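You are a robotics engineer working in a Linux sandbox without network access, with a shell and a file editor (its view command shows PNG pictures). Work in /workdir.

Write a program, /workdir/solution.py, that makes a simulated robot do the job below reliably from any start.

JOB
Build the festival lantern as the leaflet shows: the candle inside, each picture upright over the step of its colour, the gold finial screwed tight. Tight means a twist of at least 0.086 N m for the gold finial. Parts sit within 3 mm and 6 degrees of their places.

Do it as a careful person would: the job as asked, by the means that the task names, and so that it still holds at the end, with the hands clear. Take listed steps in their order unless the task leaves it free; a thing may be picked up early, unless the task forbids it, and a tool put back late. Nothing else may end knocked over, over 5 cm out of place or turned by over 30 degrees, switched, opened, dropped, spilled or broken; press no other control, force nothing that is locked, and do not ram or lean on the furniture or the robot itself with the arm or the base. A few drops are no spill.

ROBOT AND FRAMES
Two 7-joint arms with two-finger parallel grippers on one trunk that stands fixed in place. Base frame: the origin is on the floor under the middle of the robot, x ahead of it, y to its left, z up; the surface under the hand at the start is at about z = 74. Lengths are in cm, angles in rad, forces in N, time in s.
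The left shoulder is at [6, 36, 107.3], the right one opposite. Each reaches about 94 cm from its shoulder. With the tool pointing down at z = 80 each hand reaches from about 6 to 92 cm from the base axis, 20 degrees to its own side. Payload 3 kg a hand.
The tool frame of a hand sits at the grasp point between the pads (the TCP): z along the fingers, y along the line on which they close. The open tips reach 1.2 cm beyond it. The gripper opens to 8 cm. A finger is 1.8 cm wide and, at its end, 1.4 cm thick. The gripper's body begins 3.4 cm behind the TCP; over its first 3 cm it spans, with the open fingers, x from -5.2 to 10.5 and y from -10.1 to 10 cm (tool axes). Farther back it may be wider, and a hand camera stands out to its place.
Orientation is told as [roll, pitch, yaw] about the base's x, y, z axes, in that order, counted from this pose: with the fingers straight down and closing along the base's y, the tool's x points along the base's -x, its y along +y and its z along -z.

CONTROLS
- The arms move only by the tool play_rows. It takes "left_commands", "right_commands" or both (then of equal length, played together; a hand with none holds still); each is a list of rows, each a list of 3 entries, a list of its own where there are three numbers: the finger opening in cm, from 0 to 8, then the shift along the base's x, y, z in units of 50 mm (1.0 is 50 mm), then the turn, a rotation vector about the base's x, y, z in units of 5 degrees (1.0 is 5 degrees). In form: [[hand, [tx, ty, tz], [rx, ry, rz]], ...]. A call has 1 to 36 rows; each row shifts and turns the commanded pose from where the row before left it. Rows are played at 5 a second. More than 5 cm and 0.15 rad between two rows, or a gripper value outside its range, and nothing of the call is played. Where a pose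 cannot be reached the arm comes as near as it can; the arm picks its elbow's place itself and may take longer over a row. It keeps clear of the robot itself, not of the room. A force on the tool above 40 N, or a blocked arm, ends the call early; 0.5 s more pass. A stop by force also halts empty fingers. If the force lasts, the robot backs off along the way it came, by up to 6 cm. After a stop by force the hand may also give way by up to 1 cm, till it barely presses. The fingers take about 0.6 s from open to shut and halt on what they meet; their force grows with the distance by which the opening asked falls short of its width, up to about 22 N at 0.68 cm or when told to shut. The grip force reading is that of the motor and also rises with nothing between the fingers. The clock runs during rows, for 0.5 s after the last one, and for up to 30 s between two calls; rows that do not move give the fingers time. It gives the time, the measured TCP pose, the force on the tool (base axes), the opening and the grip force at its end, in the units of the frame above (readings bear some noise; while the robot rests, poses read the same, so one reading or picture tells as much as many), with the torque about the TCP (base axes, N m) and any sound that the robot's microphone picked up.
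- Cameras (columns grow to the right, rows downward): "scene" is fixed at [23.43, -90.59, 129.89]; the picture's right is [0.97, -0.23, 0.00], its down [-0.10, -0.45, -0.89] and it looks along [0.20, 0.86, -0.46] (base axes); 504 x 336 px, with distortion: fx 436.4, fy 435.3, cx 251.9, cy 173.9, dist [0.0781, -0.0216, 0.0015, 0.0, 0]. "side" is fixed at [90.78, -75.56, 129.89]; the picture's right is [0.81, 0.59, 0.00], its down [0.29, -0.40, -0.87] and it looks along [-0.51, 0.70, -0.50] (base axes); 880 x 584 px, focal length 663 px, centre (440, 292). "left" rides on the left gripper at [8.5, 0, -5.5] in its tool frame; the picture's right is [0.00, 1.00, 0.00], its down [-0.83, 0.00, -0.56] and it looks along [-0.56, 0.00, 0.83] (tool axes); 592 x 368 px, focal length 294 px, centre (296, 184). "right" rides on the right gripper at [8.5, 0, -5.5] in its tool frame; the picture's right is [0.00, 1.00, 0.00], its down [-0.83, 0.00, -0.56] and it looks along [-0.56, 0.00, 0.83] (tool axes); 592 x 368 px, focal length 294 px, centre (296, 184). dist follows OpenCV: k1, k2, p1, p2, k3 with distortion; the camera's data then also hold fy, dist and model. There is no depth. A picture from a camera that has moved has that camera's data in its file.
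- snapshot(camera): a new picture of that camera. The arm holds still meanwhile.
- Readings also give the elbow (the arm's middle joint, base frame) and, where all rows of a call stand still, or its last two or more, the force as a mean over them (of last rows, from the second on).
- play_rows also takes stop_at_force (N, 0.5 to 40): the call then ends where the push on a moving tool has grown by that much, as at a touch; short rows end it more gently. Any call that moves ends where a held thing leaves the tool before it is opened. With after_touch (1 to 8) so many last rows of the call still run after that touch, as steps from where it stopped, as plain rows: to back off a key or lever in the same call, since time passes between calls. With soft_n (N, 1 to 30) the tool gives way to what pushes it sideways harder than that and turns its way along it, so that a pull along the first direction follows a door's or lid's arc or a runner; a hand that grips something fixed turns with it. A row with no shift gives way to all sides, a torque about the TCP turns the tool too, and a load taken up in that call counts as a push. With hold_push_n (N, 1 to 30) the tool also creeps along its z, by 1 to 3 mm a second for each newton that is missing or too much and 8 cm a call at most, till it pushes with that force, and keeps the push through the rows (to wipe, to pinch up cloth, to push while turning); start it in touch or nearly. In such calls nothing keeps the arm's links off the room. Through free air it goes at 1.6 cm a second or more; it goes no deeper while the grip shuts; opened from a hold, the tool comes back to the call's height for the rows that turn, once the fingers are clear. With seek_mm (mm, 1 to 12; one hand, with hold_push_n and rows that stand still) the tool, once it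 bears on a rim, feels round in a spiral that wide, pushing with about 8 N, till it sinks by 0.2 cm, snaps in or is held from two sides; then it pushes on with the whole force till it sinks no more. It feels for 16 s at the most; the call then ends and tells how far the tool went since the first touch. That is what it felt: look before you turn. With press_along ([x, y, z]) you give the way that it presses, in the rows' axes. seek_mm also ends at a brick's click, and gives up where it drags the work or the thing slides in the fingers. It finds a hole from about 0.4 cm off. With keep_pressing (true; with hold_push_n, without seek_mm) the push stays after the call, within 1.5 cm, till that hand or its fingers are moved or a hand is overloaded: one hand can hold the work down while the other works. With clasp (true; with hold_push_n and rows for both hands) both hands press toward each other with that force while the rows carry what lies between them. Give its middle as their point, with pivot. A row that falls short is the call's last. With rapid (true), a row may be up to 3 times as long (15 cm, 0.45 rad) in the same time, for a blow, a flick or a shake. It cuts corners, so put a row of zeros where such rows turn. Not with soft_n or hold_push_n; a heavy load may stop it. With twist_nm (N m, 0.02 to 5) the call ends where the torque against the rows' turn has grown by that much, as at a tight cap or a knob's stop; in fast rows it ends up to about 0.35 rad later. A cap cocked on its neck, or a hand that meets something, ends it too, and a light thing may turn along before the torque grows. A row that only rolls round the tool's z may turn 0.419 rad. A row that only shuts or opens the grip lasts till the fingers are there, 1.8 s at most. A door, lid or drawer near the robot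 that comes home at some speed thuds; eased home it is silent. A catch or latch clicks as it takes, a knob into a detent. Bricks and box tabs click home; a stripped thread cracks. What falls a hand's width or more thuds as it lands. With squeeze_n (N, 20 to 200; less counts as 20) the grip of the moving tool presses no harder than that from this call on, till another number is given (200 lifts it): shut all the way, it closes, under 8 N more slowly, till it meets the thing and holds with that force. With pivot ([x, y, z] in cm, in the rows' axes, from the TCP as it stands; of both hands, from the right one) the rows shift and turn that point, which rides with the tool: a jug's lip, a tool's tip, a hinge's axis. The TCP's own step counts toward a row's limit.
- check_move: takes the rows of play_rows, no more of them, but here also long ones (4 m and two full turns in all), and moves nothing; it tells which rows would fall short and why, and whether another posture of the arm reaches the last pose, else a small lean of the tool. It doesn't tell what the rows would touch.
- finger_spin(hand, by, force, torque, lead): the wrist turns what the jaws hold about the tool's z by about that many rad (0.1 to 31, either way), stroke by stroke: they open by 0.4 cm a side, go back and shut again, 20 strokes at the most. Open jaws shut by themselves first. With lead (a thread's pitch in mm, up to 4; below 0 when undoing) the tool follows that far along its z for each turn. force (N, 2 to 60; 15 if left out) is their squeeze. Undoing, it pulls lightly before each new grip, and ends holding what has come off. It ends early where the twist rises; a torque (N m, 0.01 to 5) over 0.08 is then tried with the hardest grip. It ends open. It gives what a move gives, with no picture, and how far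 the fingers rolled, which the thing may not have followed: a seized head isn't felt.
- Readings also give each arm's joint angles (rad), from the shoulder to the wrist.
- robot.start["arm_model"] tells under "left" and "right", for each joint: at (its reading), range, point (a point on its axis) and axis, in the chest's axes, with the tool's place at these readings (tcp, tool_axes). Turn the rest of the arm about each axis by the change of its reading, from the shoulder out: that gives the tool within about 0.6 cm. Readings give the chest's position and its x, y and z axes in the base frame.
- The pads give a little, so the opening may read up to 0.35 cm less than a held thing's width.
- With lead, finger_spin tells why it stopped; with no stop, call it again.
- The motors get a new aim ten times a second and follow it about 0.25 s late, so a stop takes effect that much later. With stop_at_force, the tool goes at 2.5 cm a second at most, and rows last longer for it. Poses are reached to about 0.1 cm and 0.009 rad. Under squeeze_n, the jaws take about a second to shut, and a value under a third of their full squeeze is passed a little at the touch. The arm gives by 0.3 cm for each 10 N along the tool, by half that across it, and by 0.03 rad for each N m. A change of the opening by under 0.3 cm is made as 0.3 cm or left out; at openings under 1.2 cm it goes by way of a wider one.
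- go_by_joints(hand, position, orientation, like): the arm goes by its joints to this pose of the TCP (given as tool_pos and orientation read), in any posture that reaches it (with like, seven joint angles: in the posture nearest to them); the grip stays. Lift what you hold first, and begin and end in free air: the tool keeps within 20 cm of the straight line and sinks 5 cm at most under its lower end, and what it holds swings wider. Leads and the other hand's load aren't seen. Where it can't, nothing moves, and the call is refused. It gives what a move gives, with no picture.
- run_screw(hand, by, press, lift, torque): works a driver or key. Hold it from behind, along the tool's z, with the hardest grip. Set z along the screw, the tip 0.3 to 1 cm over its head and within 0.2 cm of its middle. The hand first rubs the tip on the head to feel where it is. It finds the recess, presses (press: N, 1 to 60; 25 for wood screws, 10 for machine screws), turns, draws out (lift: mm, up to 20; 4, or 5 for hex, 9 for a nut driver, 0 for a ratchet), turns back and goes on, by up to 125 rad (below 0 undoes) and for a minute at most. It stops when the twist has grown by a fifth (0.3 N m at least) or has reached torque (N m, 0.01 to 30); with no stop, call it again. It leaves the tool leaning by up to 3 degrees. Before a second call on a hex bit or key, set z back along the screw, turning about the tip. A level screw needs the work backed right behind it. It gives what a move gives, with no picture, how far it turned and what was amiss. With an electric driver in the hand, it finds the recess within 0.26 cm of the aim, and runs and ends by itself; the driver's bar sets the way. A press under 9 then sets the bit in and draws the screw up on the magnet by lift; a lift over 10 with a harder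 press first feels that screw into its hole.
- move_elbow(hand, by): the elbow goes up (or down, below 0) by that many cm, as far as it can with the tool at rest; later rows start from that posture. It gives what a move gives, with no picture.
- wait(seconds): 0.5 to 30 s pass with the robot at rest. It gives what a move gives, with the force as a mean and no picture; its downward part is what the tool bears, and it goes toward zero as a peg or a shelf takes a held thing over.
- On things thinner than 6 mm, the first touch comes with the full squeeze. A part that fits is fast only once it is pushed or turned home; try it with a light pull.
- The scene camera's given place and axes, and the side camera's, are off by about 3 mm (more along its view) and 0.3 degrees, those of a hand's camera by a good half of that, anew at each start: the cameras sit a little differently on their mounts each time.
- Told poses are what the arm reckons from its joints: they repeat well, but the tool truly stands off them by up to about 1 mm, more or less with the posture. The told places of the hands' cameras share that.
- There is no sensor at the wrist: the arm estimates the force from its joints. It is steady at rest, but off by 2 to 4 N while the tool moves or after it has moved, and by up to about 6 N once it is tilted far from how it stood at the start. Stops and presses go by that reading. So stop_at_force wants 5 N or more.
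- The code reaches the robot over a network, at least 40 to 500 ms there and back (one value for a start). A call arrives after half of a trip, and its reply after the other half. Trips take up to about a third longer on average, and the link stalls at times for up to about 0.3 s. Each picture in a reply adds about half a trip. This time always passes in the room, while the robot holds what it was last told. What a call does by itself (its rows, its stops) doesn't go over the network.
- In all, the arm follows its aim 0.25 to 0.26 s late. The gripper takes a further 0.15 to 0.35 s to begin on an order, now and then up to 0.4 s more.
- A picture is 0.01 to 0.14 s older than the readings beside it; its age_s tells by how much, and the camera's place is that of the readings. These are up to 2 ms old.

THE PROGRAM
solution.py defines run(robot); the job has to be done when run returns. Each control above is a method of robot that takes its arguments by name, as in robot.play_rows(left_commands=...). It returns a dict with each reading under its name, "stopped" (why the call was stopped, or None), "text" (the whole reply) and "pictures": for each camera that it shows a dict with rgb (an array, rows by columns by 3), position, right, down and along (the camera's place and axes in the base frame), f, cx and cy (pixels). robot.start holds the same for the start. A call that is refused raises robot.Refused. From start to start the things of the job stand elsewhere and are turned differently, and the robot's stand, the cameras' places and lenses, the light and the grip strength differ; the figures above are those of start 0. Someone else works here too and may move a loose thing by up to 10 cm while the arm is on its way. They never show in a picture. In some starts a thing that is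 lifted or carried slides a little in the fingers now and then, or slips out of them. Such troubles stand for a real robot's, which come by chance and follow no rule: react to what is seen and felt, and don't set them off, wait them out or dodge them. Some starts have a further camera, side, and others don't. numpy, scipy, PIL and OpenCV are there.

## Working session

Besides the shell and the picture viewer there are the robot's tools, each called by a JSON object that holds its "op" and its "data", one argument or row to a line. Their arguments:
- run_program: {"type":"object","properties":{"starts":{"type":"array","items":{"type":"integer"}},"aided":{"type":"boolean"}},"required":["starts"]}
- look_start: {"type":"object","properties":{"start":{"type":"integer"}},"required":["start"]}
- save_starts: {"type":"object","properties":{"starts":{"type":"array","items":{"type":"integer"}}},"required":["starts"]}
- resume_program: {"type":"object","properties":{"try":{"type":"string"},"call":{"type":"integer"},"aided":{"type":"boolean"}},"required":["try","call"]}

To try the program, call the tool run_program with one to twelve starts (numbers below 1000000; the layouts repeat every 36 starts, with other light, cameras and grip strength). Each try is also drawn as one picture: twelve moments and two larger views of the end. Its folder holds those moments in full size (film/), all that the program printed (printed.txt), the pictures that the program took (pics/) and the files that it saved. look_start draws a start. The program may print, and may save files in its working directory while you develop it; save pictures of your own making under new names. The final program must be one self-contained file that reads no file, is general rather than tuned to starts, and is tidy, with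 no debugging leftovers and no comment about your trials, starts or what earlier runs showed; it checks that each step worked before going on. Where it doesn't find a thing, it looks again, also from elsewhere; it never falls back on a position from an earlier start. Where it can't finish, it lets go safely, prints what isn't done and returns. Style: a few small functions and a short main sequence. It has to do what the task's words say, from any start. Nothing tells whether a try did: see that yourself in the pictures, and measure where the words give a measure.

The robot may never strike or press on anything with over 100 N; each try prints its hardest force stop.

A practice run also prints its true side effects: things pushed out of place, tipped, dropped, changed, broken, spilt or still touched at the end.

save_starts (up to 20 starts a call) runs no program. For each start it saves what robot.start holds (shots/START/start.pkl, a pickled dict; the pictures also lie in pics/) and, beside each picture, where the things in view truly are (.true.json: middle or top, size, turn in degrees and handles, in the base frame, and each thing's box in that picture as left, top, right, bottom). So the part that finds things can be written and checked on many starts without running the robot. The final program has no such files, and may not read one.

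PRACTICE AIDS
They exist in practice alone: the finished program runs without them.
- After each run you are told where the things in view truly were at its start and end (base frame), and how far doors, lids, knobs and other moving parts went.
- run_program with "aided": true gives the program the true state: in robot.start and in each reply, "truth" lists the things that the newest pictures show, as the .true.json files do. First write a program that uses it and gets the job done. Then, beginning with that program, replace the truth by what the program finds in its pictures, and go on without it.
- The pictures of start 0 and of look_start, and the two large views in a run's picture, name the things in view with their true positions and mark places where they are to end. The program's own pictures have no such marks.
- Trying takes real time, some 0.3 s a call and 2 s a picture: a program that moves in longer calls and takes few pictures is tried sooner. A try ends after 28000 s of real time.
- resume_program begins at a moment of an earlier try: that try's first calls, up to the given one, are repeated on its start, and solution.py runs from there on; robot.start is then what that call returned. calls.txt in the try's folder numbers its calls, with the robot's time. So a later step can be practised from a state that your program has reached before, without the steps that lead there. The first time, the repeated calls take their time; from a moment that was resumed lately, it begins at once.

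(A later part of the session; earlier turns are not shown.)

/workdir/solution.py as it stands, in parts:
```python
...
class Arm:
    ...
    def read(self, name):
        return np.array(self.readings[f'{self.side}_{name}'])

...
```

```bash
cd /workdir && cat src/2_vision.py
```

```text
# ---------------------------------------------------------------- seeing

DOWN = np.diag([-1.0, 1.0, -1.0, 1.0])  # the tool with its fingers straight down
MOUNT = np.array([[0, -0.8271, -0.5621, 8.5], [1, 0, 0, 0], [0, -0.5621, 0.8271, -5.5], [0, 0, 0, 1]])
COLOURS = {  # hue and its spread in degrees, range of saturation, least brightness
    'red': (3, 17, 0.37, 1, 0.08), 'orange': (28, 10, 0.45, 1, 0.2), 'gold': (45, 15, 0.42, 1, 0.12),
    'yellow': (56, 12, 0.4, 1, 0.2), 'blue': (217, 20, 0.3, 1, 0.1), 'purple': (272, 24, 0.25, 1, 0.12),
    'cream': (65, 42, 0.085, 0.4, 0.3), 'green': (152, 22, 0.25, 1, 0.1)}
BOARD_TINT = np.array([0.62, 1, 0.82])


def colour_masks(image):
    hue, saturation, value = cv2.split(cv2.cvtColor(cv2.GaussianBlur(image, (0, 0), 0.7) / 255, cv2.COLOR_RGB2HSV))
    return {name: np.float32((abs(wrap(hue - mean, 360)) < spread) & (saturation > pale)
                             & (saturation <= rich) & (value > dark))
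            for name, (mean, spread, pale, rich, dark) in COLOURS.items()}


def without_cast(image):
    """Balances the colours on the green board, where enough of it shows."""
    board = image[colour_masks(image)['green'] > 0]
    if len(board) < 3000:
        return image
    return image * np.float32(np.clip(BOARD_TINT / np.median(board / board[:, 1:2], axis=0), 0.88, 1.12))


def finger_solids(gap):
    tip = box('finger', (-0.95, 0.95), (gap / 2 - 0.05, gap / 2 + 1.6), (-0.7, 1.05))[0][1]
    root = box('finger', (-1.25, 1.25), (gap / 2 + 0.6, gap / 2 + 2.9), (-3.4, -2.2))[0][1]
    return around([('finger', tip), ('finger', np.vstack([tip[tip[:, 2] < 0], root]))], 2)


class View:
    """A picture from a hand, with the camera's pose and a mask for each colour."""

    def __init__(self, picture, gap, correction):
        axes = np.column_stack([picture[key] for key in ('right', 'down', 'along')])
        self.told = pose(picture['position'], Rotation.from_matrix(axes).as_rotvec())
        self.camera = self.told @ correction
        self.tool = self.told @ inv(MOUNT)
        self.focal = picture['f']
        self.centre = np.array([picture['cx'], picture['cy']]) - 0.5
        self.image = np.asarray(picture['rgb'], np.float32)
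        self.masks = colour_masks(without_cast(self.image))
        self.clear = np.zeros(self.image.shape[:2], np.float32)
        self.clear[3:-3, 3:-3] = 1
        self.blank(self.clear, [put(self.tool, corners) for _, corners in finger_solids(gap)])

    def blank(self, mask, solids, margin=1):
        for corners in solids:
            outline = cv2.convexHull(np.int32(self.project(corners).round()))
            cv2.fillConvexPoly(mask, outline, 0)
            cv2.polylines(mask, [outline], True, 0, margin)

    def without(self, parts):
        """Gives the view with the colours of these parts rubbed out."""
        view = copy(self)
        view.masks = {hue: mask.copy() for hue, mask in self.masks.items()}
        for part in parts:
            for hue in set(part.shape.colours) & set(COLOURS):
                solids = [put(part.pose, corners) for colour, corners in part.shape.solids if colour == hue]
                for mask in {'gold': ('gold', 'yellow'), 'yellow': ('gold', 'yellow')}.get(hue, [hue]):
                    view.blank(view.masks[mask], solids, 5)
        return view

    def project(self, points):
        return self.pixels_of(put(inv(self.camera), points))

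    def pixels_of(self, local):
        return local[..., :2] / np.maximum(local[..., 2:], 0.5) * self.focal + self.centre

    def far_points(self, pixels):
        return put(self.camera, np.insert((pixels - self.centre) / self.focal, 2, 1, axis=-1) * 100)


def sample(image, pixels):
    return cv2.remap(image, np.float32(pixels), None, cv2.INTER_LINEAR, borderMode=cv2.BORDER_REPLICATE)


def visible_edges(view, part, scene, creases):
    """Gives a part's edge points that show in a view, their pixels and their outward normals."""
    shape, eye = part.shape, view.camera[:3, 3]
    index = shape.edges_facing(put(inv(part.pose), eye), creases)
    points = put(part.pose, shape.points[index])
    pixels = view.project(points)
    along = view.project(points + 0.01 * shape.tangents[index] @ part.pose[:3, :3].T) - pixels
    normals = along[:, ::-1] * (1, -1) / (norm(along, axis=1, keepdims=True) + 1e-12)
    outward = pixels - view.project(put(part.pose, shape.centres[index]))
    normals *= np.sign((normals * outward).sum(1, keepdims=True))
    shows = sample(view.clear, pixels[None])[0] > 0.99
    if part.racked and tilt_of(part.pose) < 0.3:
        shows &= points[:, 2] > RACK
    for thing in {part, *scene}:
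        shows[shows] = ~thing.hides(eye, points[shows])
        if not creases:
            beside = view.far_points(pixels[shows] + 2.5 * normals[shows])
            shows[shows] = ~thing.hides(eye, beside, shape.hues[index[shows]])
    if not creases:
        shows &= np.isin(shape.hues[index], list(COLOURS))
    return index[shows], pixels[shows], normals[shows]


def nearest_edges(view, part, scene, stage):
    """Looks across each edge for where the part's colour ends, or else for a step in the picture.

    Gives the edge points, their normals, and the places found along these (NaN for none),
    both scaled so that a miss of 1 is the stage's whole reach.
    """
    by_colour, width, reach = stage
    reach = max(reach, min(30, width * view.focal / norm(part.middle() - view.camera[:3, 3])))
    index, pixels, normals = visible_edges(view, part, scene, not by_colour)
    if not len(index):
        return np.zeros((0, 3)), normals, np.zeros(0)
    steps = np.arange(-reach - 1.5, reach + 1.6, 0.5)
    lines = pixels[:, None] + steps[:, None] * normals[:, None]
    if by_colour:
        hues = part.shape.hues[index]
        profile = sum(sample(view.masks[hue], lines) * (hues == hue)[:, None] for hue in set(hues))
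        slope, least = profile[:, :-3] - profile[:, 3:], 0.5
    else:
        along = normals[:, None, ::-1] * (1, -1)
        profile = sum(sample(view.image, lines + k * along) for k in (-1.2, 0, 1.2)) / 3
        slope, least = norm(profile[:, 3:] - profile[:, :-3], axis=2), 8
    before, at, after = slope[:, :-2], slope[:, 1:-1], slope[:, 2:]
    peaks = (at >= before) & (at > after) & (at > least) & (at > 0.25 * at.max(1, keepdims=True))
    peaks &= sample(view.clear, lines)[:, 2:-3] > 0.99
    offsets = steps[1:-4] + 0.75 + 0.25 * (before - after) / np.minimum(before - 2 * at + after, -1e-6)
    offsets = np.where(peaks, offsets, np.inf)
    best = offsets[np.arange(len(index)), abs(offsets).argmin(1)]
    places = np.where(np.isfinite(best), best + (pixels * normals).sum(1), np.nan)
    return part.shape.points[index], normals / reach, places / reach


def misses(views, edges, frame, swell=0):
    """Gives how far each edge point is off if its part stands at frame and shows swell pixels too wide."""
    return np.concatenate([(view.project(put(frame, points)) * normals).sum(1) + swell * norm(normals, axis=1) - places
                           for view, (points, normals, places) in zip(views, edges)])


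def settle(errors_of, change):
    """Finds the change, in units of its spread, that best removes the errors, outliers aside."""
    def residuals(change):
        errors = 4 * errors_of(change)
        errors = errors[np.isfinite(errors)]
        return np.r_[np.sign(errors) * np.sqrt(np.log1p(errors ** 2) * min(1, 100 / (len(errors) + 1))), change]

    return least_squares(residuals, change, method='lm', ftol=1e-4).x


OUTLINE = ((True, 0.9, 8), (True, 0.5, 5), (True, 0.25, 3.5))  # by colour, reach in cm, least reach in pixels
CREASES = ((False, 0.9, 8), (False, 0.4, 5))
DETAIL = ((False, 0, 4), (False, 0, 2.5), (False, 0, 1.5))


def fit(part, views, scene, spread, stages=OUTLINE + DETAIL, expected=None, pivot=None):
    """Moves a part onto its edges in the views.

    spread tells how far it may be from its expected pose, along its axes and turned about the pivot.
    """
    expected = part.pose if expected is None else expected
    about = expected @ (pose(part.shape.middle) if pivot is None else pivot)
    local, change = inv(about) @ expected, np.zeros(7)

    def placed(change):
        return about @ pose(*(change[:6] * spread).reshape(2, 3)) @ local

    for stage in stages:
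        edges = [nearest_edges(view, part, scene, stage) for view in views]
        change = settle(lambda change: misses(views, edges, placed(change), 0.3 * change[6]), change)
        part.pose = placed(change)


def outline_match(part, views, scene):
    """Gives the share of the part's outline that shows where it should, and how long that outline is."""
    edges = [nearest_edges(view, part, scene, (True, 0.16, 3)) for view in views]
    errors = misses(views, edges, part.pose)
    return (abs(errors) < 0.75).sum() / (len(errors) + 5), len(errors)


def find_correction(view, gap):
    """Works out from the outer edges of the dark finger pads how the camera truly sits on its hand."""
    grey = np.log(cv2.GaussianBlur(view.image.mean(2), (0, 0), 0.7) + 5)
    edge = np.vstack([np.linspace((0.84, 0.935, -0.39), (0.84, 0.935, 0.73), 12),
                      np.linspace((0.63, 0.825, -0.56), (-0.69, 0.825, -0.56), 12)]) + (0, gap / 2, 0)
    points = put(inv(MOUNT), np.vstack([edge, edge * (1, -1, 1)]))
    outward, best = np.sign(points[:, :1]) * (1.2, 0), np.zeros(3)
    for step in (0.045, 0.006):
        shifts = best + step * np.mgrid[-15:16, -15:16, -15:16].reshape(3, -1).T
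        pixels = view.pixels_of(points - shifts[:, None])
        best = shifts[(sample(grey, pixels + outward) - sample(grey, pixels - outward)).sum(1).argmax()]
    return pose(best)


def probes(shape, count=40):
    """Gives points just inside a shape and points beside it, their hues, and +1 or -1 for which."""
    random = np.random.default_rng(0)
    index = random.choice(np.flatnonzero(np.isin(shape.hues, list(COLOURS))), count)
    inside = shape.points[index] + np.clip(0.5 * (shape.centres - shape.points)[index], -0.4, 0.4)
    ways = random.normal(size=(count, 2))
    beside = np.c_[ways / abs(ways / (shape.high[:2] + 0.9)).max(1, keepdims=True), inside[:, 2]]
    return np.stack([inside, beside], 1).reshape(-1, 3), shape.hues[index].repeat(2), np.tile([1, -1], count)


def colour_match(views, places, points, hues, signs):
    """Tells for each place how well the probes' colours show if the probes are shifted there."""
    total, seen = 0, 1 + len(points) / 4
    for view in views:
        pixels = view.project(places[:, None] + points)
        clear = sample(view.clear, pixels)
        seen = seen + clear.sum(1) / 2
        for hue in set(hues):
            k = hues == hue
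            total = total + (sample(view.masks[hue], pixels[:, k]) * clear[:, k]) @ signs[k]
    return total / seen


def likely_poses(part, views, stances, places, count):
    """Gives the few distinct poses at which the part's colours show best."""
    points, hues, signs = probes(part.shape)
    ranked = []
    for stance in stances:
        turned = put(stance, points)
        rough = colour_match(views, places, turned[:12], hues[:12], signs[:12])
        short_list = places[np.argsort(-rough)[:400]]
        scores = colour_match(views, short_list, turned, hues, signs)
        ranked += [(scores[k], pose(short_list[k]) @ stance) for k in np.argsort(-scores)[:30]]
    poses = []
    for _, frame in sorted(ranked, key=lambda entry: -entry[0]):
        if len(poses) < count and all(norm((frame - other)[:3]) > 1.2 for other in poses):
            poses.append(frame)
    return poses


def stances_of(part):
    """Gives the ways in which a loose part may stand, lean on the board's edge or lie."""
    def turned(stance, count, whole=2 * np.pi):
        return [spin(k * whole / count) @ stance for k in range(count)]

    def resting(angle, floor):
        stance = pitch(angle) @ pose(-part.shape.middle)
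        return up(floor - put(stance, part.shape.corners)[:, 2].min()) @ stance

    if part.turns == ROUND:
        lying = 1.94 if part.name == 'finial' else QUARTER
        return [up(BOARD), up(TABLE), *turned(resting(0.45, TABLE), 8),
                *turned(resting(lying, BOARD), 12), *turned(resting(lying, TABLE), 12)]
    return turned(up(BOARD), 24 // part.turns, 2 * np.pi / part.turns)


def spread_of(part, slack):
    """Gives how far a loose part may be off a guess that is good to about slack."""
    wobble = {'candle': 0.2, 'finial': 0.2, 'small roof': 0.1}.get(part.name, 0.004)
    return np.array([slack, slack, 0.06 + 3 * wobble, wobble, wobble, 0.2])


def search(part, views, scene, near=None):
    """Finds a part near a point, or anywhere on the table, and gives how well it matches (0 to 2)."""
    step = 1.0 if part.shape.high[:2].min() > 2 else 0.5
    places = np.mgrid[16:88:step, -52:54:step, :1].reshape(3, -1).T
    if near is not None:
        places = places[norm((places - near)[:, :2], axis=1) < 12]
    rest = [view.without(other for other in scene if other is not part) for view in views]
    points, hues, signs = probes(part.shape)
    results = []
    for part.pose in likely_poses(part, rest, stances_of(part), places, 6):
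        fit(part, rest, scene, spread_of(part, 1), OUTLINE + OUTLINE[-1:])
        colours = colour_match(rest, np.zeros((1, 3)), put(part.pose, points), hues, signs)[0]
        results.append((outline_match(part, rest, scene)[0] + colours, part.pose))
    score, part.pose = max(results, key=lambda result: result[0])
    fit(part, views, scene, spread_of(part, 0.2), DETAIL)
    return score
```

```bash
cd /workdir && cat src/3_arm.py
```

```text
# ---------------------------------------------------------------- moving

class Arm:
    """One arm with its gripper and camera."""

    def __init__(self, robot, side):
        self.robot, self.side, self.readings = robot, side, robot.start
        self.sign = 1 if side == 'left' else -1
        self.shoulder = np.add(robot.start['chest position'], robot.start['arm_model'][side]['point'][1])
        self.opening = 8.0
        self.correction = np.eye(4)  # from the camera's told pose to its true one
        self.load = self.source = None  # the part in the fingers, and where it was taken
        self.grasp = self.hold = None  # the tool's pose in its frame as meant, and its pose in the tool's as seen

    def read(self, name):
        return np.array(self.readings[f'{self.side}_{name}'])

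    def tool(self):
        turn = Rotation.from_euler('xyz', self.read('orientation')).as_rotvec()
        return pose(self.read('tool_pos'), turn) @ DOWN

    def coordinates(self, tool):
        """Gives position, lean and yaw, the yaw unwound as the wrist can take it."""
        lean, yaw = lean_and_yaw(tool @ DOWN)
        easy = self.easy_yaw(tool[:3, 3])
        return np.r_[tool[:3, 3], lean, easy + wrap(yaw - easy)]

    def easy_yaw(self, point):
        x, y, _ = point - self.shoulder
        return np.arctan2(y, x) - self.sign * np.pi / 4

    def waypoints(self, path, step, turn_step=0.12):
        frames = [path[0]]
        for a, b in zip(map(self.coordinates, path), map(self.coordinates, path[1:])):
            turn = norm(b[3:6] - a[3:6]) + abs(b[6] - a[6])
            count = int(np.ceil(max(norm(b[:3] - a[:3]) / step, turn / turn_step, 1e-6)))
            frames += [pose(c[:3], c[3:6]) @ spin(c[6]) @ DOWN for c in np.linspace(a, b, count + 1)[1:]]
        return frames

    def rows(self, path, *steps):
        frames = self.waypoints(path, *steps)
        return [[self.opening, list((b - a)[:3, 3] / 5), list(np.degrees(turn_of(b @ inv(a))) / 5)]
                for a, b in zip(frames, frames[1:])]

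    def strain(self, tool):
        """Rates how awkward a pose is for the arm; above about 15 it is hardly in reach."""
        reach = tool[:3, 3] - 20.7 * tool[:3, 2] - self.shoulder
        along = reach @ tool[:3, 2]
        stretch = np.hypot(norm(reach - along * tool[:3, 2]) - 8.8, along)
        twist = self.coordinates(tool)[6] - self.easy_yaw(tool[:3, 3])
        return ((max(stretch - 62, 0) / 2.2) ** 2 + (max(28 - stretch, 0) / 3) ** 2 + (twist / 1.5) ** 4
                + (tilt_of(tool @ DOWN) / 0.4) ** 2 + (max(-self.sign * tool[1, 3] - 8, 0) / 8) ** 2)

    def outline(self):
        """Gives balls (x, y, z, radius) that fill the arm, from its foot to its hand."""
        tool = self.tool()
        joints = [self.shoulder * (1, 1, 0) + (0, 0, TABLE), self.shoulder, self.read('elbow'),
                  put(tool, (0, 0, -24)), put(tool, (0, 0, -7))]
        return np.insert(np.vstack([np.linspace(a, b, 9) for a, b in zip(joints, joints[1:])]), 3, 9, axis=1)

    def play(self, rows, **options):
        """Plays the rows and tells whether they ran to their end."""
        for k in range(0, len(rows), 36):
            self.readings = self.robot.play_rows(**{f'{self.side}_commands': rows[k:k + 36]}, **options)
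            if self.load and self.read('finger_gap') < max(self.load.width - 0.6, 0.1):
                part, self.load = self.load, None
                raise Setback(f'the {part.name} left the fingers')
            if self.readings['stopped']:
                return False
        return True

    def move(self, *path, step=4.0, start=None, **options):
        return self.play(self.rows([self.tool() if start is None else start, *path], step), **options)

    def can_follow(self, *path):
        rows = self.rows([self.tool(), *path], 30, 0.7)
        return 'short' not in self.robot.check_move(**{f'{self.side}_commands': rows})['text']

    def grip(self, opening):
        self.opening = opening
        self.play([[opening, [0, 0, 0], [0, 0, 0]]] * 2)

    def look(self):
        picture = self.robot.snapshot(camera=self.side)['pictures'][self.side]
        return View(picture, float(self.read('finger_gap')), self.correction)

    def calibrate(self):
        self.correction = find_correction(self.look(), float(self.read('finger_gap')))


def camera_at(point, yaw, slant):
    """Gives the tool pose that puts the camera at point, its view slant off the vertical."""
    tool = spin(yaw) @ pitch(np.arcsin(-MOUNT[0, 2]) - slant) @ DOWN
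    return pose(point - tool[:3, :3] @ MOUNT[:3, 3]) @ tool


def hand_boxes(opening):
    """Gives boxes (lowest and highest corner) that hold the hand, in the tool's frame."""
    half = opening / 2
    return np.array([[(-1, half, -1), (1, half + 1.45, 1.2)], [(-1, -half - 1.45, -1), (1, -half, 1.2)],
                     [(-1.2, -half - 2.7, -3.4), (1.2, half + 2.7, -1)], [(-3.1, -10.2, -12), (3.1, 10.2, -3.4)],
                     [(-5.2, -1.8, -12), (10.5, 1.8, -3.5)], [(-7, -7, -32), (7, 7, -12)]])


def clearance(tool, boxes, balls):
    """Gives the least distance from boxes that ride on the tool to the balls and the board."""
    local = put(inv(tool), balls[:, :3])[:, None]
    gaps = norm(np.maximum(np.maximum(boxes[:, 0] - local, local - boxes[:, 1]), 0), axis=2) - balls[:, 3:]
    floors = tool[2, 3] + (boxes * tool[2, :3]).min(1).sum(1) - BOARD
    return min(gaps.min(), floors[2:].min(), floors[:2].min() + BOARD - TABLE + 0.3)
```

```bash
cd /workdir && cat src/4_job.py
```

```text
# ---------------------------------------------------------------- the job

TRIES = 4
HOVER = 0.6  # how far above its first contact a part is lined up
FIRM = np.array([0.2, 0.2, 0.08, 0.003, 0.003, 0.03])  # spread of a part that stands in the lantern
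GRIPPED = np.array([0.15, 0.08, 0.3, 0.008, 0.02, 0.008])  # spread of a part in the fingers
LOOKOUTS = (((38, 19, 0.1), (46, 19, 0.5)), ((30, 8, 0.15), (48, 28, 0.1)),  # x, y and slant of the view
            ((32, 26, 0.3), (50, 10, 0.15)))


def backed(tool, distance):
    return tool @ up(-distance)


def at_height(tool, height):
    return up(max(height - tool[2, 3], 0)) @ tool


def apart(a, b):
    """Gives the distance and the angle between two poses."""
    return norm((a - b)[:3, 3]), norm(turn_of(inv(a) @ b))


def variants(part):
    return [spin(2 * np.pi * k / part.turns) for k in range(part.turns)]


def grasp_of(part, angle):
    """Gives the tool's pose in the part's frame, pitched by angle and with the palm clear of the part."""
    grasp = up(part.grip + 0.6 * abs(np.sin(angle))) @ pitch(angle) @ DOWN
    return backed(grasp, max(-2.8 - put(inv(grasp), part.shape.corners)[:, 2].min(), 0))


def tidy_pose(part):
    """Stands a part that is nearly upright straight, and turns a leaning round one so that a grasp is level."""
    lean, yaw = lean_and_yaw(part.pose)
    if norm(lean) < 0.08:
        lean = np.zeros(3)
    if part.turns == ROUND and lean.any():
        yaw += wrap(np.arctan2(-lean[0], lean[1]) - yaw, 2 * np.pi / part.turns)
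    part.pose = pose(part.middle(), lean) @ spin(yaw) @ pose(-part.shape.middle)


class Job:
    def __init__(self, robot):
        self.robot = robot
        self.arms = [Arm(robot, 'left'), Arm(robot, 'right')]
        self.plinth, self.parts = make_kit()
        self.lookouts = cycle(LOOKOUTS)

    def scene(self):
        return [part for part in (self.plinth, *self.parts) if part.pose is not None]

    # ------------------------------------------------------------ getting about

    def obstacles(self, arm, skip=None):
        points = [put(part.pose, np.vstack([part.shape.corners, part.shape.points[::3]]))
                  for part in self.scene() if part not in (skip, arm.load)]
        feet = [other.outline()[:9] for other in self.arms]
        return np.vstack([np.insert(cloud, 3, 0, axis=1) for cloud in points] + feet)

    def park(self, but=None):
        """Takes the arms out of the way."""
        for arm in self.arms:
            spot = pose((48, 42 * arm.sign - 4, 117)) @ DOWN
            if arm is not but and apart(arm.tool(), spot)[0] > 2:
                self.cross(arm, spot)

    def travel(self, arm, goal):
        self.park(but=arm)
        self.cross(arm, goal)

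    def cross(self, arm, goal):
        """Goes up, across as low as is safe, and down to the goal."""
        start, boxes, balls = arm.tool(), hand_boxes(8), self.obstacles(arm)
        if arm.load:
            held = put(arm.hold, arm.load.shape.corners)
            boxes = np.vstack([boxes, [[held.min(0), held.max(0)]]])
        for height in np.arange(max(start[2, 3], goal[2, 3]), 118, 1.5).tolist() + [118]:
            leg = [at_height(start, height), at_height(goal, height)]
            if all(clearance(tool, boxes, balls) > 1.8 for tool in arm.waypoints(leg, 2, 0.2)):
                break
        if not arm.move(*leg, goal, step=3 if arm.load else 4):
            raise Setback(f'the {arm.side} arm was stopped on its way')

    # ------------------------------------------------------------ finding things

    def survey(self):
        """Looks over the table, each time from other spots, and finds the lantern and the loose parts."""
        views = []
        for arm, (x, y, slant) in product(self.arms, next(self.lookouts)):
            self.travel(arm, camera_at(np.array([x, y * arm.sign, 118]), 0, slant))
            views.append(arm.look())
        built = [self.plinth, *(part for part in self.parts if part.seated)]
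        loose = [part for part in self.parts if not part.seated]
        lantern = joined(built)
        if search(lantern, views, []) < 1:
            raise Setback('the lantern is not to be seen')
        for part in (self.plinth, *self.parts):
            part.pose = lantern.pose @ part.seat if part in built else None
        for part in sorted(loose, key=lambda part: -part.shape.high[:2].min()):
            if part is loose[0] and self.sits(part, views):
                part.seated = True
            elif search(part, views, self.scene()) < 0.9:
                part.pose = None

    def locate(self, arm, part, hover):
        """Measures a loose part from beside and from where the hand hovers over it."""
        views = []
        for tool in (up(2) @ hover @ pose((0, -7 * arm.sign, 0)), hover):
            self.travel(arm, tool)
            views.append(arm.look())
        if search(part, views, self.scene(), part.middle()) < 0.9:
            raise Setback(f'the {part.name} is not where it was')
        tidy_pose(part)

    def measure_lantern(self, view, part):
        """Updates the lantern's pose and that of what the part will rest on."""
        base = self.parts[-4] if self.parts[-4].seated else self.plinth
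        before = base.pose
        if outline_match(base, [view], self.scene())[1] > 60:
            fit(base, [view], self.scene(), FIRM)
            if outline_match(base, [view], self.scene())[0] < 0.55:
                raise Setback('the lantern is not where it was')
        for other in self.scene():
            if other is not base and (other.seated or other is self.plinth):
                other.pose = base.pose @ inv(before) @ other.pose
        for post in part.rests_on:
            if post is not base and outline_match(post, [view], self.scene())[1] > 15:
                fit(post, [view], self.scene(), (0.08, 0.08, 0.03, 0.01, 0.01, 0.04), OUTLINE[-1:] + DETAIL,
                    self.plinth.pose @ post.seat, np.eye(4))
                if outline_match(post, [view], self.scene())[0] < 0.2:
                    raise Setback('a post does not stand in its place')

    def seat_of(self, part):
        """Gives where the part belongs, going by the tops of what it rests on."""
        seat = self.plinth.pose @ part.seat
        if not part.rests_on:
            return seat
        tops = [pyramid('', (1, other.shape.high[2]))[0][1] for other in part.rests_on]
        meant = np.vstack([put(self.plinth.pose @ other.seat, top) for other, top in zip(part.rests_on, tops)])
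        found = np.vstack([put(other.pose, top) for other, top in zip(part.rests_on, tops)])
        a, b = meant - meant.mean(0), found - found.mean(0)
        angle = np.arctan2(np.cross(a, b)[:, 2].sum(), (a * b)[:, :2].sum())
        return pose(found.mean(0)) @ spin(angle) @ pose(-meant.mean(0)) @ seat

    # ------------------------------------------------------------ handling

    def plan(self, part, goal, pitches):
        """Chooses the arm, its grasp in the part's frame, and the part's turn at the goal."""
        options = []
        boxes = hand_boxes(part.width + 2)
        for arm in self.arms:
            balls = self.obstacles(arm, part)

            def cost(tool, rise):
                strain = max(arm.strain(tool), arm.strain(up(rise) @ tool))
                if strain > 25:
                    return np.inf
                room = min(clearance(frame, boxes, balls) for frame in (tool, backed(tool, 4), backed(tool, 8), up(5) @ tool))
                return strain + (4 * max(1.2 - room, 0) if room > 0.25 else np.inf)

            for angle in pitches:
                grasp = grasp_of(part, angle)
                takes = [cost(part.pose @ turn @ grasp, 12) for turn in variants(part)]
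                gives = [cost(goal @ turn @ grasp, part.depth + 3) for turn in variants(part)]
                options += [(take + give + (angle / 0.12) ** 2, arm, first @ grasp, last @ inv(first))
                            for (take, first), (give, last)
                            in product(zip(takes, variants(part)), zip(gives, variants(part)))]
        for total, arm, grasp, turn in sorted(options, key=lambda option: option[0])[:12]:
            take, give = part.pose @ grasp, goal @ turn @ grasp
            if np.isfinite(total):
                self.park(but=arm)
                if arm.can_follow(backed(take, 7), take, up(12) @ take, up(part.depth + 3) @ give, give):
                    return arm, grasp, turn
        raise Setback(f'no hand can bring the {part.name} to its place')

    def pick(self, arm, part, grasp):
        """Goes down round the part, makes sure that it is still there, grips and lifts it."""
        self.travel(arm, backed(part.pose @ grasp, 6))
        arm.grip(part.width + 2)
        tool = arm.tool()
        for attempt in range(4):
            arm.move(part.pose @ grasp, start=tool, step=0.4, stop_at_force=10)
            view = arm.look()
            tool = view.tool
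            fit(part, [view], self.scene(), FIRM)
            if outline_match(part, [view], self.scene())[0] < 0.5:
                break
            tidy_pose(part)
            if (abs((inv(tool) @ part.pose @ grasp)[:3, 3]) < (0.2, 0.06 + 0.04 * attempt, 0.2)).all():
                arm.grip(0)
                if abs(arm.read('finger_gap') - part.width) > min(0.4, 0.7 * part.width):
                    break
                arm.load, arm.source, arm.grasp, arm.hold = part, part.pose, grasp, inv(grasp)
                arm.move(up(2) @ arm.tool(), step=0.7)
                return
        self.let_go(arm, part)
        raise Setback(f'could not get hold of the {part.name}')

    def let_go(self, arm, part):
        arm.load = None
        arm.grip(part.width + 2)
        arm.move(backed(arm.tool(), 6), step=1.5)

    def measure_hold(self, arm):
        """Takes a picture and finds in it how the part sits in the fingers."""
        view, part = arm.look(), arm.load
        part.pose = view.tool @ arm.hold
        fit(part, [view], self.scene(), GRIPPED, OUTLINE + CREASES + DETAIL, view.tool @ inv(arm.grasp), arm.grasp)
        arm.hold = inv(view.tool) @ part.pose
        return view

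    def line_up(self, arm, turn):
        """Brings the held part right over its seat."""
        part = arm.load
        rise = up(part.depth + HOVER)
        aside = pose((0, -4 if part.name.endswith('panel') else 0, 0.4))  # clear of the step of its colour
        self.travel(arm, rise @ self.seat_of(part) @ aside @ turn @ inv(arm.hold))
        view = self.measure_hold(arm)
        for attempt in range(8):
            part.pose = view.tool @ arm.hold
            if attempt < 3:
                self.measure_lantern(view, part)
            goal = rise @ self.seat_of(part) @ turn
            if part.turns == ROUND:
                goal = goal @ spin(lean_and_yaw(inv(goal) @ part.pose)[1])
            shift, angle = (goal - part.pose)[:3, 3], apart(goal, part.pose)[1]
            if norm(shift[:2]) < part.play + 0.005 * attempt and angle < 0.012 and abs(shift[2]) < 0.2:
                return up(shift[2]) @ view.tool
            arm.move((goal @ inv(part.pose) if angle > 0.007 else pose(shift)) @ view.tool, start=view.tool, step=0.5)
            view = arm.look()
        raise Setback(f'the {part.name} cannot be lined up')

    def lower(self, arm, end):
        """Goes straight down till something bears, and gives how much of the way is left."""
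        start = arm.tool()
        arm.move(up(end - 0.1 - start[2, 3]) @ start, start=start, step=0.25, stop_at_force=8)
        return arm.tool()[2, 3] - end

    def insert(self, arm, turn):
        part = arm.load
        for _ in range(4):
            above = self.line_up(arm, turn)
            if self.lower(arm, above[2, 3] - HOVER - part.depth + part.slide) < 0.3:
                return
            arm.move(above, step=0.5)
        raise Setback(f'the {part.name} does not go in')

    def sits(self, part, views):
        """Tells whether the views show the part in its seat."""
        part.pose = seat = self.seat_of(part)
        fit(part, views, self.scene(), (0.15, 0.15, 0.15, 0.02, 0.02, 0.05))
        distance, angle = apart(seat @ pose(part.shape.middle), part.pose @ pose(part.shape.middle))
        return distance < 0.3 and angle < 0.09 and outline_match(part, views, self.scene())[0] > 0.5

    def check_seated(self, arm, part):
        view = arm.look()
        part.pose = self.seat_of(part)
        self.measure_lantern(view, part)
        if not self.sits(part, [view]):
            raise Setback(f'the {part.name} does not sit in its place')
        part.seated = True

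    def set_down(self, arm, place):
        """Stands the held part at a place and lets go."""
        part = arm.load
        self.travel(arm, up(2.5) @ place @ inv(arm.hold))
        self.measure_hold(arm)
        arm.move(up(2) @ place @ inv(arm.hold), step=0.5)
        self.lower(arm, (place @ inv(arm.hold))[2, 3])
        part.pose = arm.tool() @ arm.hold
        self.let_go(arm, part)

    def free_hands(self):
        for arm in self.arms:
            if arm.load:
                self.set_down(arm, arm.source)

    def build(self):
        """Fits the parts in their order; after a setback it takes stock and goes on from there."""
        for _ in range(TRIES):
            try:
                self.free_hands()
                self.survey()
                for part in self.parts[:-1]:
                    if not part.seated:
                        self.install(part)
                return
            except Setback as setback:
                print(f'Setback: {setback}.')

    def install(self, part):
        if part.pose is None:
            raise Setback(f'the {part.name} is not to be seen')
        pitches = (0, -0.13, 0.13, -0.26, 0.26, -0.42, 0.42)
        arm, grasp, turn = self.plan(part, self.seat_of(part), pitches)
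        if part.name in ('top frame', 'large roof', 'small roof'):
            self.travel(arm, up(part.depth + 3) @ self.seat_of(part) @ turn @ grasp)
            self.measure_lantern(arm.look(), part)
        self.locate(arm, part, backed(part.pose @ grasp, 7))
        arm, grasp, turn = self.plan(part, self.seat_of(part), pitches)
        self.pick(arm, part, grasp)
        self.measure_hold(arm)
        self.insert(arm, turn)
        self.let_go(arm, part)
        self.check_seated(arm, part)
```

```bash
cd /workdir && cat dev/dbg.py dev/t_run.py dev/t_res.py mk.sh res.sh; cat dev/sh.py; ls runs dev
```

```text
# ---- development only
import pickle as _pk, time as _tm, functools as _ft
np.set_printoptions(precision=3,suppress=True,linewidth=200)
_N=[0]; _pic=[0]
import builtins as _bi
def print(*a,**k):
    with open('log.txt','a') as f: _bi.print(*a,file=f)
    if not str(a[0]).startswith(('   [','[','===')): _bi.print(*a)
class _Rob:
    def __init__(s,r): s._r=r; s.start=r.start; s.Refused=r.Refused
    def __getattr__(s,n):
        f=getattr(s._r,n)
        def g(**k):
            r=f(**k); _N[0]+=1
            if n=='check_move' and 'short' in r['text']: print(f'   [{_N[0]}] check:',r['text'][:150])
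            if r.get('stopped'): print(f'   [{_N[0]}] STOP',r['stopped'][:90],[(r.get(h+'_wrist_force'),r.get(h+'_tool_pos')) for h in('left','right') if h+'_commands' in k],r.get('sound'))
            if n=='finger_spin' or 'twist_nm' in k or 'seek_mm' in k: print(f'   [{_N[0]}]',n,r['text'][:330].replace('\n',' | '))
            return r
        return g
def _tw(T): return np.r_[T[:3,3],turn_of(T)]
_fit=fit; _insearch=[0]; _shots={}
def fit(part,views,scene,spread,*a,**k):
    p0=part.pose; _fit(part,views,scene,spread,*a,**k)
    if _insearch[0]: return
    m,n=outline_match(part,views,scene); e=misses(views,[nearest_edges(v,part,scene,DETAIL[-1]) for v in views],part.pose)
    print(f'   [{_N[0]}] fit {part.name}{" (held)" if np.array_equal(spread,GRIPPED) else ""} d={_tw(inv(p0)@part.pose)} out={m:.2f}/{n} det={(abs(e)<.5).mean() if len(e) else 0:.2f}/{len(e)}'+_true(part))
    _keep(part,views,scene,p0)
def _keep(part,views,scene,p0):
    if part.name=='lantern': return
    _shots.setdefault(_N[0],[]).append(dict(name=part.name,i=([_job.plinth]+_job.parts).index(part),before=p0,after=part.pose,poses=[p.pose for p in [_job.plinth]+_job.parts],views=[v.n for v in views],corr=[inv(v.told)@v.camera for v in views]))
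_search=search
def search(part,views,scene,near=None):
    _insearch[0]=1; p0=part.pose; s=_search(part,views,scene,near); _insearch[0]=0
    print(f'   [{_N[0]}] search {part.name} {s:.2f} at {part.middle()} tilt {np.degrees(tilt_of(part.pose)):.1f} yaw {np.degrees(lean_and_yaw(part.pose)[1]):.1f}'+_true(part)); _keep(part,views,scene,p0); return s
_truth=[None]
def _true(part):
    th=_truth[0]
    if not th: return ''
    if isinstance(th,dict): th=th.get('things',[])
    key={'top frame':'frame'}.get(part.name,part.name).replace(' panel',' picture')
    c=[t for t in th if key in t['name'] and 'centre' in t]
    if not c: return ''
    t=min(c,key=lambda t:norm(np.array(t['centre'])-part.middle()))
    return f" | err {(part.middle()-t['centre']).round(2)} yaw {np.degrees(wrap(lean_and_yaw(part.pose)[1]-np.radians(t['yaw']),QUARTER)):.1f} tilt {np.degrees(tilt_of(part.pose)):.1f}/{t['tilt']}"
_look=Arm.look; _views={}
def _look2(s):
    r=s.robot.snapshot(camera=s.side); p=r['pictures'][s.side]; v=View(p,float(s.read('finger_gap')),s.correction); v.n=_N[0]; p=dict(p,truth=r.get('truth')); _truth[0]=r.get('truth')
    _pk.dump((p,float(s.read('finger_gap'))),open(f'v{v.n:04d}.pkl','wb')); return v
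Arm.look=_look2
def _log(cls,name,show):
    f=getattr(cls,name,None)
    if f is None: return
    def g(s,*a,**k):
        try: r=f(s,*a,**k)
        except Setback as e: print(f'[{_N[0]}] {name} SETBACK {e}'); raise
        t=show(s,r,*a)
        if t: print(f'[{_N[0]}] {name}',t)
        return r
    setattr(cls,name,g)
def _desc(a,T): c=a.coordinates(T); return f'{c[:3].round(1)} lean {np.degrees(norm(c[3:6])):.0f} yaw {np.degrees(c[6]):.0f} strain {a.strain(T):.1f}'
_log(Job,'plan',lambda s,r,p,g,*a:f'{p.name}: {r[0].side} take {_desc(r[0],p.pose@r[1])} give {_desc(r[0],g@r[2]@r[1])}')
_log(Arm,'calibrate',lambda a,r:f'{_tw(a.correction)}')
_log(Job,'pick',lambda s,r,a,*x:f"gap {a.read('finger_gap')} force {a.read('grip_force')}")
_log(Job,'line_up',lambda s,r,a,t:f"off {_tw(inv(s.seat_of(a.load)@t)@a.load.pose)} f {a.read('wrist_force')}")
_log(Job,'lower',lambda s,r,a,*x:f"left {r:.2f} f {a.read('wrist_force')} tq {a.read('wrist_torque')}")
_log(Job,'check_seated',lambda s,r,a,p:f"{p.name} {_tw(inv(s.plinth.pose@p.seat)@p.pose)}")
_log(Job,'set_down',lambda s,r,a,p:'done')
_log(Job,'survey',lambda s,r:_ckpt('survey'))
_log(Job,'install',lambda s,r,p:_ckpt(p.name))
def _ckpt(tag):
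    _pk.dump(dict(n=_N[0],poses=[(p.pose,p.seated,None) for p in [_job.plinth]+_job.parts],corr=[a.correction for a in _job.arms],op=[a.opening for a in _job.arms]),open(f'ck{_N[0]:04d}.pkl','wb')); print(f'=== checkpoint {_N[0]} {tag}')
    _pk.dump(_shots,open('shots.pkl','wb'))
def _load(job,f):
    c=_pk.load(open(f,'rb')); _N[0]=c['n']
    for p,(a,b,st) in zip([job.plinth]+job.parts,c['poses']): p.pose,p.seated=a,b
    for a,x,o in zip(job.arms,c['corr'],c['op']): a.correction,a.opening=x,o
_init=Job.__init__
def _init2(s,robot):
    global _job; _job=s; _init(s,robot)
Job.__init__=_init2
def run(robot):
    job=Job(_Rob(robot))
    try:
        for a in job.arms: a.calibrate(); a.move(at_height(a.tool(),110))
        job.build()
    finally: _pk.dump(_shots,open('shots.pkl','wb'))
def _resume(robot):
    import base64
    open('ck.pkl','wb').write(base64.b64decode(_CK))
    r=_Rob(robot); r.start=dict(robot.start); r.start.update({k:v for k,v in robot.wait(seconds=0.5).items() if k!='pictures'})
    if 'arm_model' not in r.start: r.start['arm_model']={h:{'point':[None,[6,36*s,0]]} for h,s in(('left',1),('right',-1))}
    job=Job(r); _load(job,'ck.pkl'); _N[0]+=1; return job
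def run(robot):
    job=_resume(robot)
    try:
        try:
            for p in job.parts[:-1]:
                if not p.seated: job.install(p)
        except Setback as e: print('Setback',e); job.build()
    finally: _pk.dump(_shots,open('shots.pkl','wb'))
cat src/[1-4]*.py dev/dbg.py ${1:-dev/t_run.py} > solution.py
# res.sh run ckpt [tail]: builds a dev program that resumes from a checkpoint
cat src/[1-4]*.py dev/dbg.py > solution.py
python - "$1" "$2" >> solution.py <<'PY'
import sys,glob,base64
f=glob.glob(f'runs/{sys.argv[1]}*')[0]+f'/ck{int(sys.argv[2]):04d}.pkl'
am=glob.glob('shots/0/start.pkl')[0]
print(f"_CK={base64.b64encode(open(f,'rb').read())!r}")
PY
cat ${3:-dev/t_res.py} >> solution.py
# sh.py run out scale call[:k][:crop]...  overlay of the fits made at a call
from off import *
def load(run,n,k=-1):
    shots=pickle.load(open(f'{run}/shots.pkl','rb')); s=shots[n][k]
    plinth,parts=make_kit(); allp=[plinth]+parts
    for p,x in zip(allp,s['poses']): p.pose=x
    views=[]
    for v,c in zip(s['views'],s['corr']):
        p,g=pickle.load(open(f'{run}/v{v:04d}.pkl','rb')); views.append(View(p,g,c))
    return s,allp[s['i']],views,[p for p in allp if p.pose is not None]
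def crop(view,part,scene,size=640,raw=False,margin=15):
    uv=view.project(part.corners()); H,W=view.clear.shape
    x0,y0=np.maximum(uv.min(0)-margin,0).astype(int); x1,y1=np.minimum(uv.max(0)+margin,(W,H)).astype(int)
    if x1-x0<10 or y1-y0<10: x0,y0,x1,y1=0,0,W,H
    sc=max(1,min(8,int(size/max(x1-x0,y1-y0))))
    im=overlay(view,[] if raw else [part],scene,sc)
    return im[y0*sc:y1*sc,x0*sc:x1*sc]
def sheet(ims,out,cols):
    H=max(i.shape[0] for i in ims);W=max(i.shape[1] for i in ims)
    ims=[np.pad(i,((0,H-i.shape[0]+2),(0,W-i.shape[1]+2),(0,0))) for i in ims]
    while len(ims)%cols: ims.append(np.zeros_like(ims[0]))
    cv2.imwrite(out,np.vstack([np.hstack(ims[r:r+cols]) for r in range(0,len(ims),cols)]))
if __name__=='__main__':
    run=glob.glob(f'runs/{sys.argv[1]}*')[0]; ims=[]
    for a in sys.argv[4:]:
        a=a.split(':'); s,part,views,scene=load(run,int(a[0]),int(a[1]) if len(a)>1 and a[1] else -1)
        for v in views:
            mode=a[2] if len(a)>2 else ''
            im=overlay(v,[part] if mode=='f' else scene if mode=='a' else [],scene,max(1,int(sys.argv[3])//592)) if mode in('f','a','w') else crop(v,part,scene,int(sys.argv[3]),mode=='r')
            im=np.ascontiguousarray(im); cv2.putText(im,f'{a[0]} {part.name}',(3,14),0,.5,(255,255,255),1,cv2.LINE_AA); ims.append(im)
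    sheet(ims,'dev/a.png',int(sys.argv[2]))
dev:
a.png
b.png
base.py
c.png
cams.py
corners.npy
dbg.py
dims.py
dims2.py
dims3.py
fixL0.pkl
fixR0.pkl
inhand.py
m.py
m_scene0.png
m_scene1.png
m_scene2.png
m_side0.png
m_side1.png
m_side2.png
mont.py
off.py
pancrop.py
sh.py
summ.py
t1.py
t2.py
t3.py
t4.py
t5.py
t6.py
t_res.py
t_run.py
t_survey.py
vis.py
z.py

runs:
003_start0
004_start0
005_start6
006_start0
007_start0
008_start3
009_start3
009_start4
009_start7
009_start9
010_start0
011_start1
011_start11
011_start14
011_start19
011_start2
011_start21
011_start31
011_start33
011_start34
011_start35
011_start6
011_start8
012_start7
013_start7
014_start7
015_start7
```

```bash
cd /workdir && sh res.sh 014 131 && python -c "import ast;ast.parse(open('solution.py').read())" && echo ok
```

```text
ok
```

View /workdir/start0/pics/000_side.png

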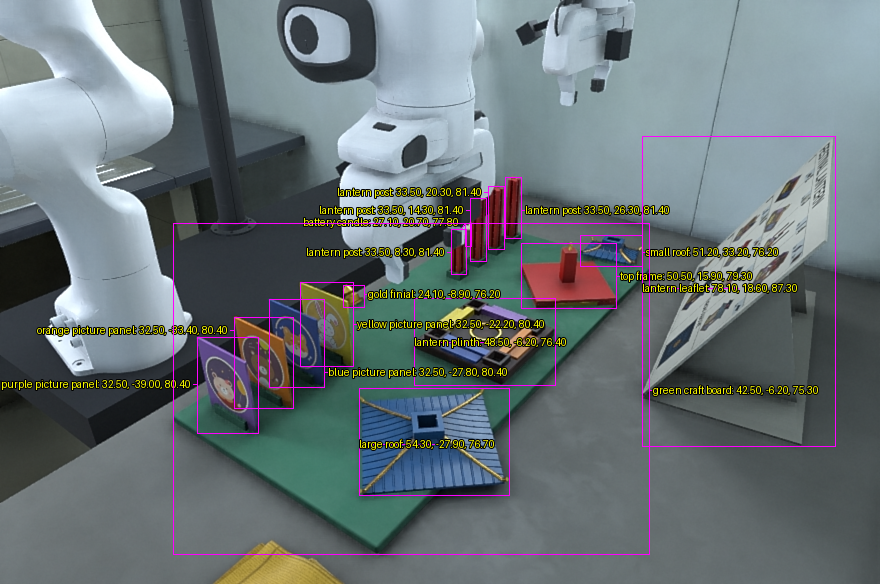

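{"op": "resume_program", "data": {
  "try": "014_start7",
  "call": 131,
  "aided": true
}}

```text
start 7: the program ran to its end; ended at 461 s after 150 calls; force stops 0; side effects: la bear is still touched; picture: runs/016_start7/film.png
truly, at the start (base frame, cm): lantern plinth middle [51.9, 3.6, 76.4], turned -89.0 degrees; battery candle middle [30.3, 15.0, 77.8], turned 27.0 degrees; lantern post middle [36.3, 35.8, 81.4], turned -89.0 degrees; lantern post middle [36.4, 29.8, 81.4], turned -89.0 degrees; lantern post middle [36.5, 23.8, 81.4], turned -89.0 degrees; lantern post middle [36.7, 17.8, 81.4], turned -89.0 degrees; yellow picture panel middle [36.2, -12.7, 80.4], turned 1.0 degrees; blue picture panel middle [36.3, -18.3, 80.4], turned 1.0 degrees; orange picture panel middle [36.4, -23.9, 80.4], turned 1.0 degrees; purple picture panel middle [36.5, -29.5, 80.4], turned 1.0 degrees; top frame middle [54.1, 21.4, 79.3], turned -89.0 degrees; large roof middle [58.7, -20.0, 76.7], turned -76.0 degrees; small roof middle [48.5, 39.9, 76.6], turned -74.0 degrees; gold finial middle [30.9, 2.1, 76.8], turned -39.0 degrees; lantern leaflet middle [80.3, 30.3, 87.3], turned -99.0 degrees; green craft board middle [45.9, 3.5, 75.3], turned -89.0 degrees
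truly, at the end (base frame, cm): lantern plinth middle [51.9, 3.6, 76.4], turned -89.0 degrees; battery candle middle [51.9, 3.6, 79.4], turned -6.0 degrees; lantern post middle [57.0, -1.2, 82.8], turned -89.0 degrees; lantern post middle [62.6, 8.8, 76.9], turned -90.0 degrees; lantern post middle [41.2, 8.4, 77.5], turned -89.0 degrees; lantern post middle [47.0, -1.4, 82.8], turned -89.0 degrees; yellow picture panel middle [36.2, -12.7, 80.4], turned 1.0 degrees; blue picture panel middle [36.3, -18.3, 80.4], turned 1.0 degrees; orange picture panel middle [60.8, 4.3, 93.2], turned 91.0 degrees; purple picture panel middle [52.0, 8.6, 82.8], turned 1.0 degrees; top frame middle [54.1, 21.4, 79.3], turned -89.0 degrees; large roof middle [58.7, -20.0, 76.7], turned -76.0 degrees; small roof middle [48.5, 39.9, 76.6], turned -74.0 degrees; gold finial middle [30.9, 2.1, 76.8], turned -39.0 degrees; green craft board middle [45.9, 3.5, 75.3], turned -89.0 degrees; lantern leaflet middle [80.3, 30.3, 87.3], turned -99.0 degrees
Setback a post does not stand in its place
Setback: a post does not stand in its place.
Setback: a post does not stand in its place.
Setback: a post does not stand in its place.
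Setback: a post does not stand in its place.
```

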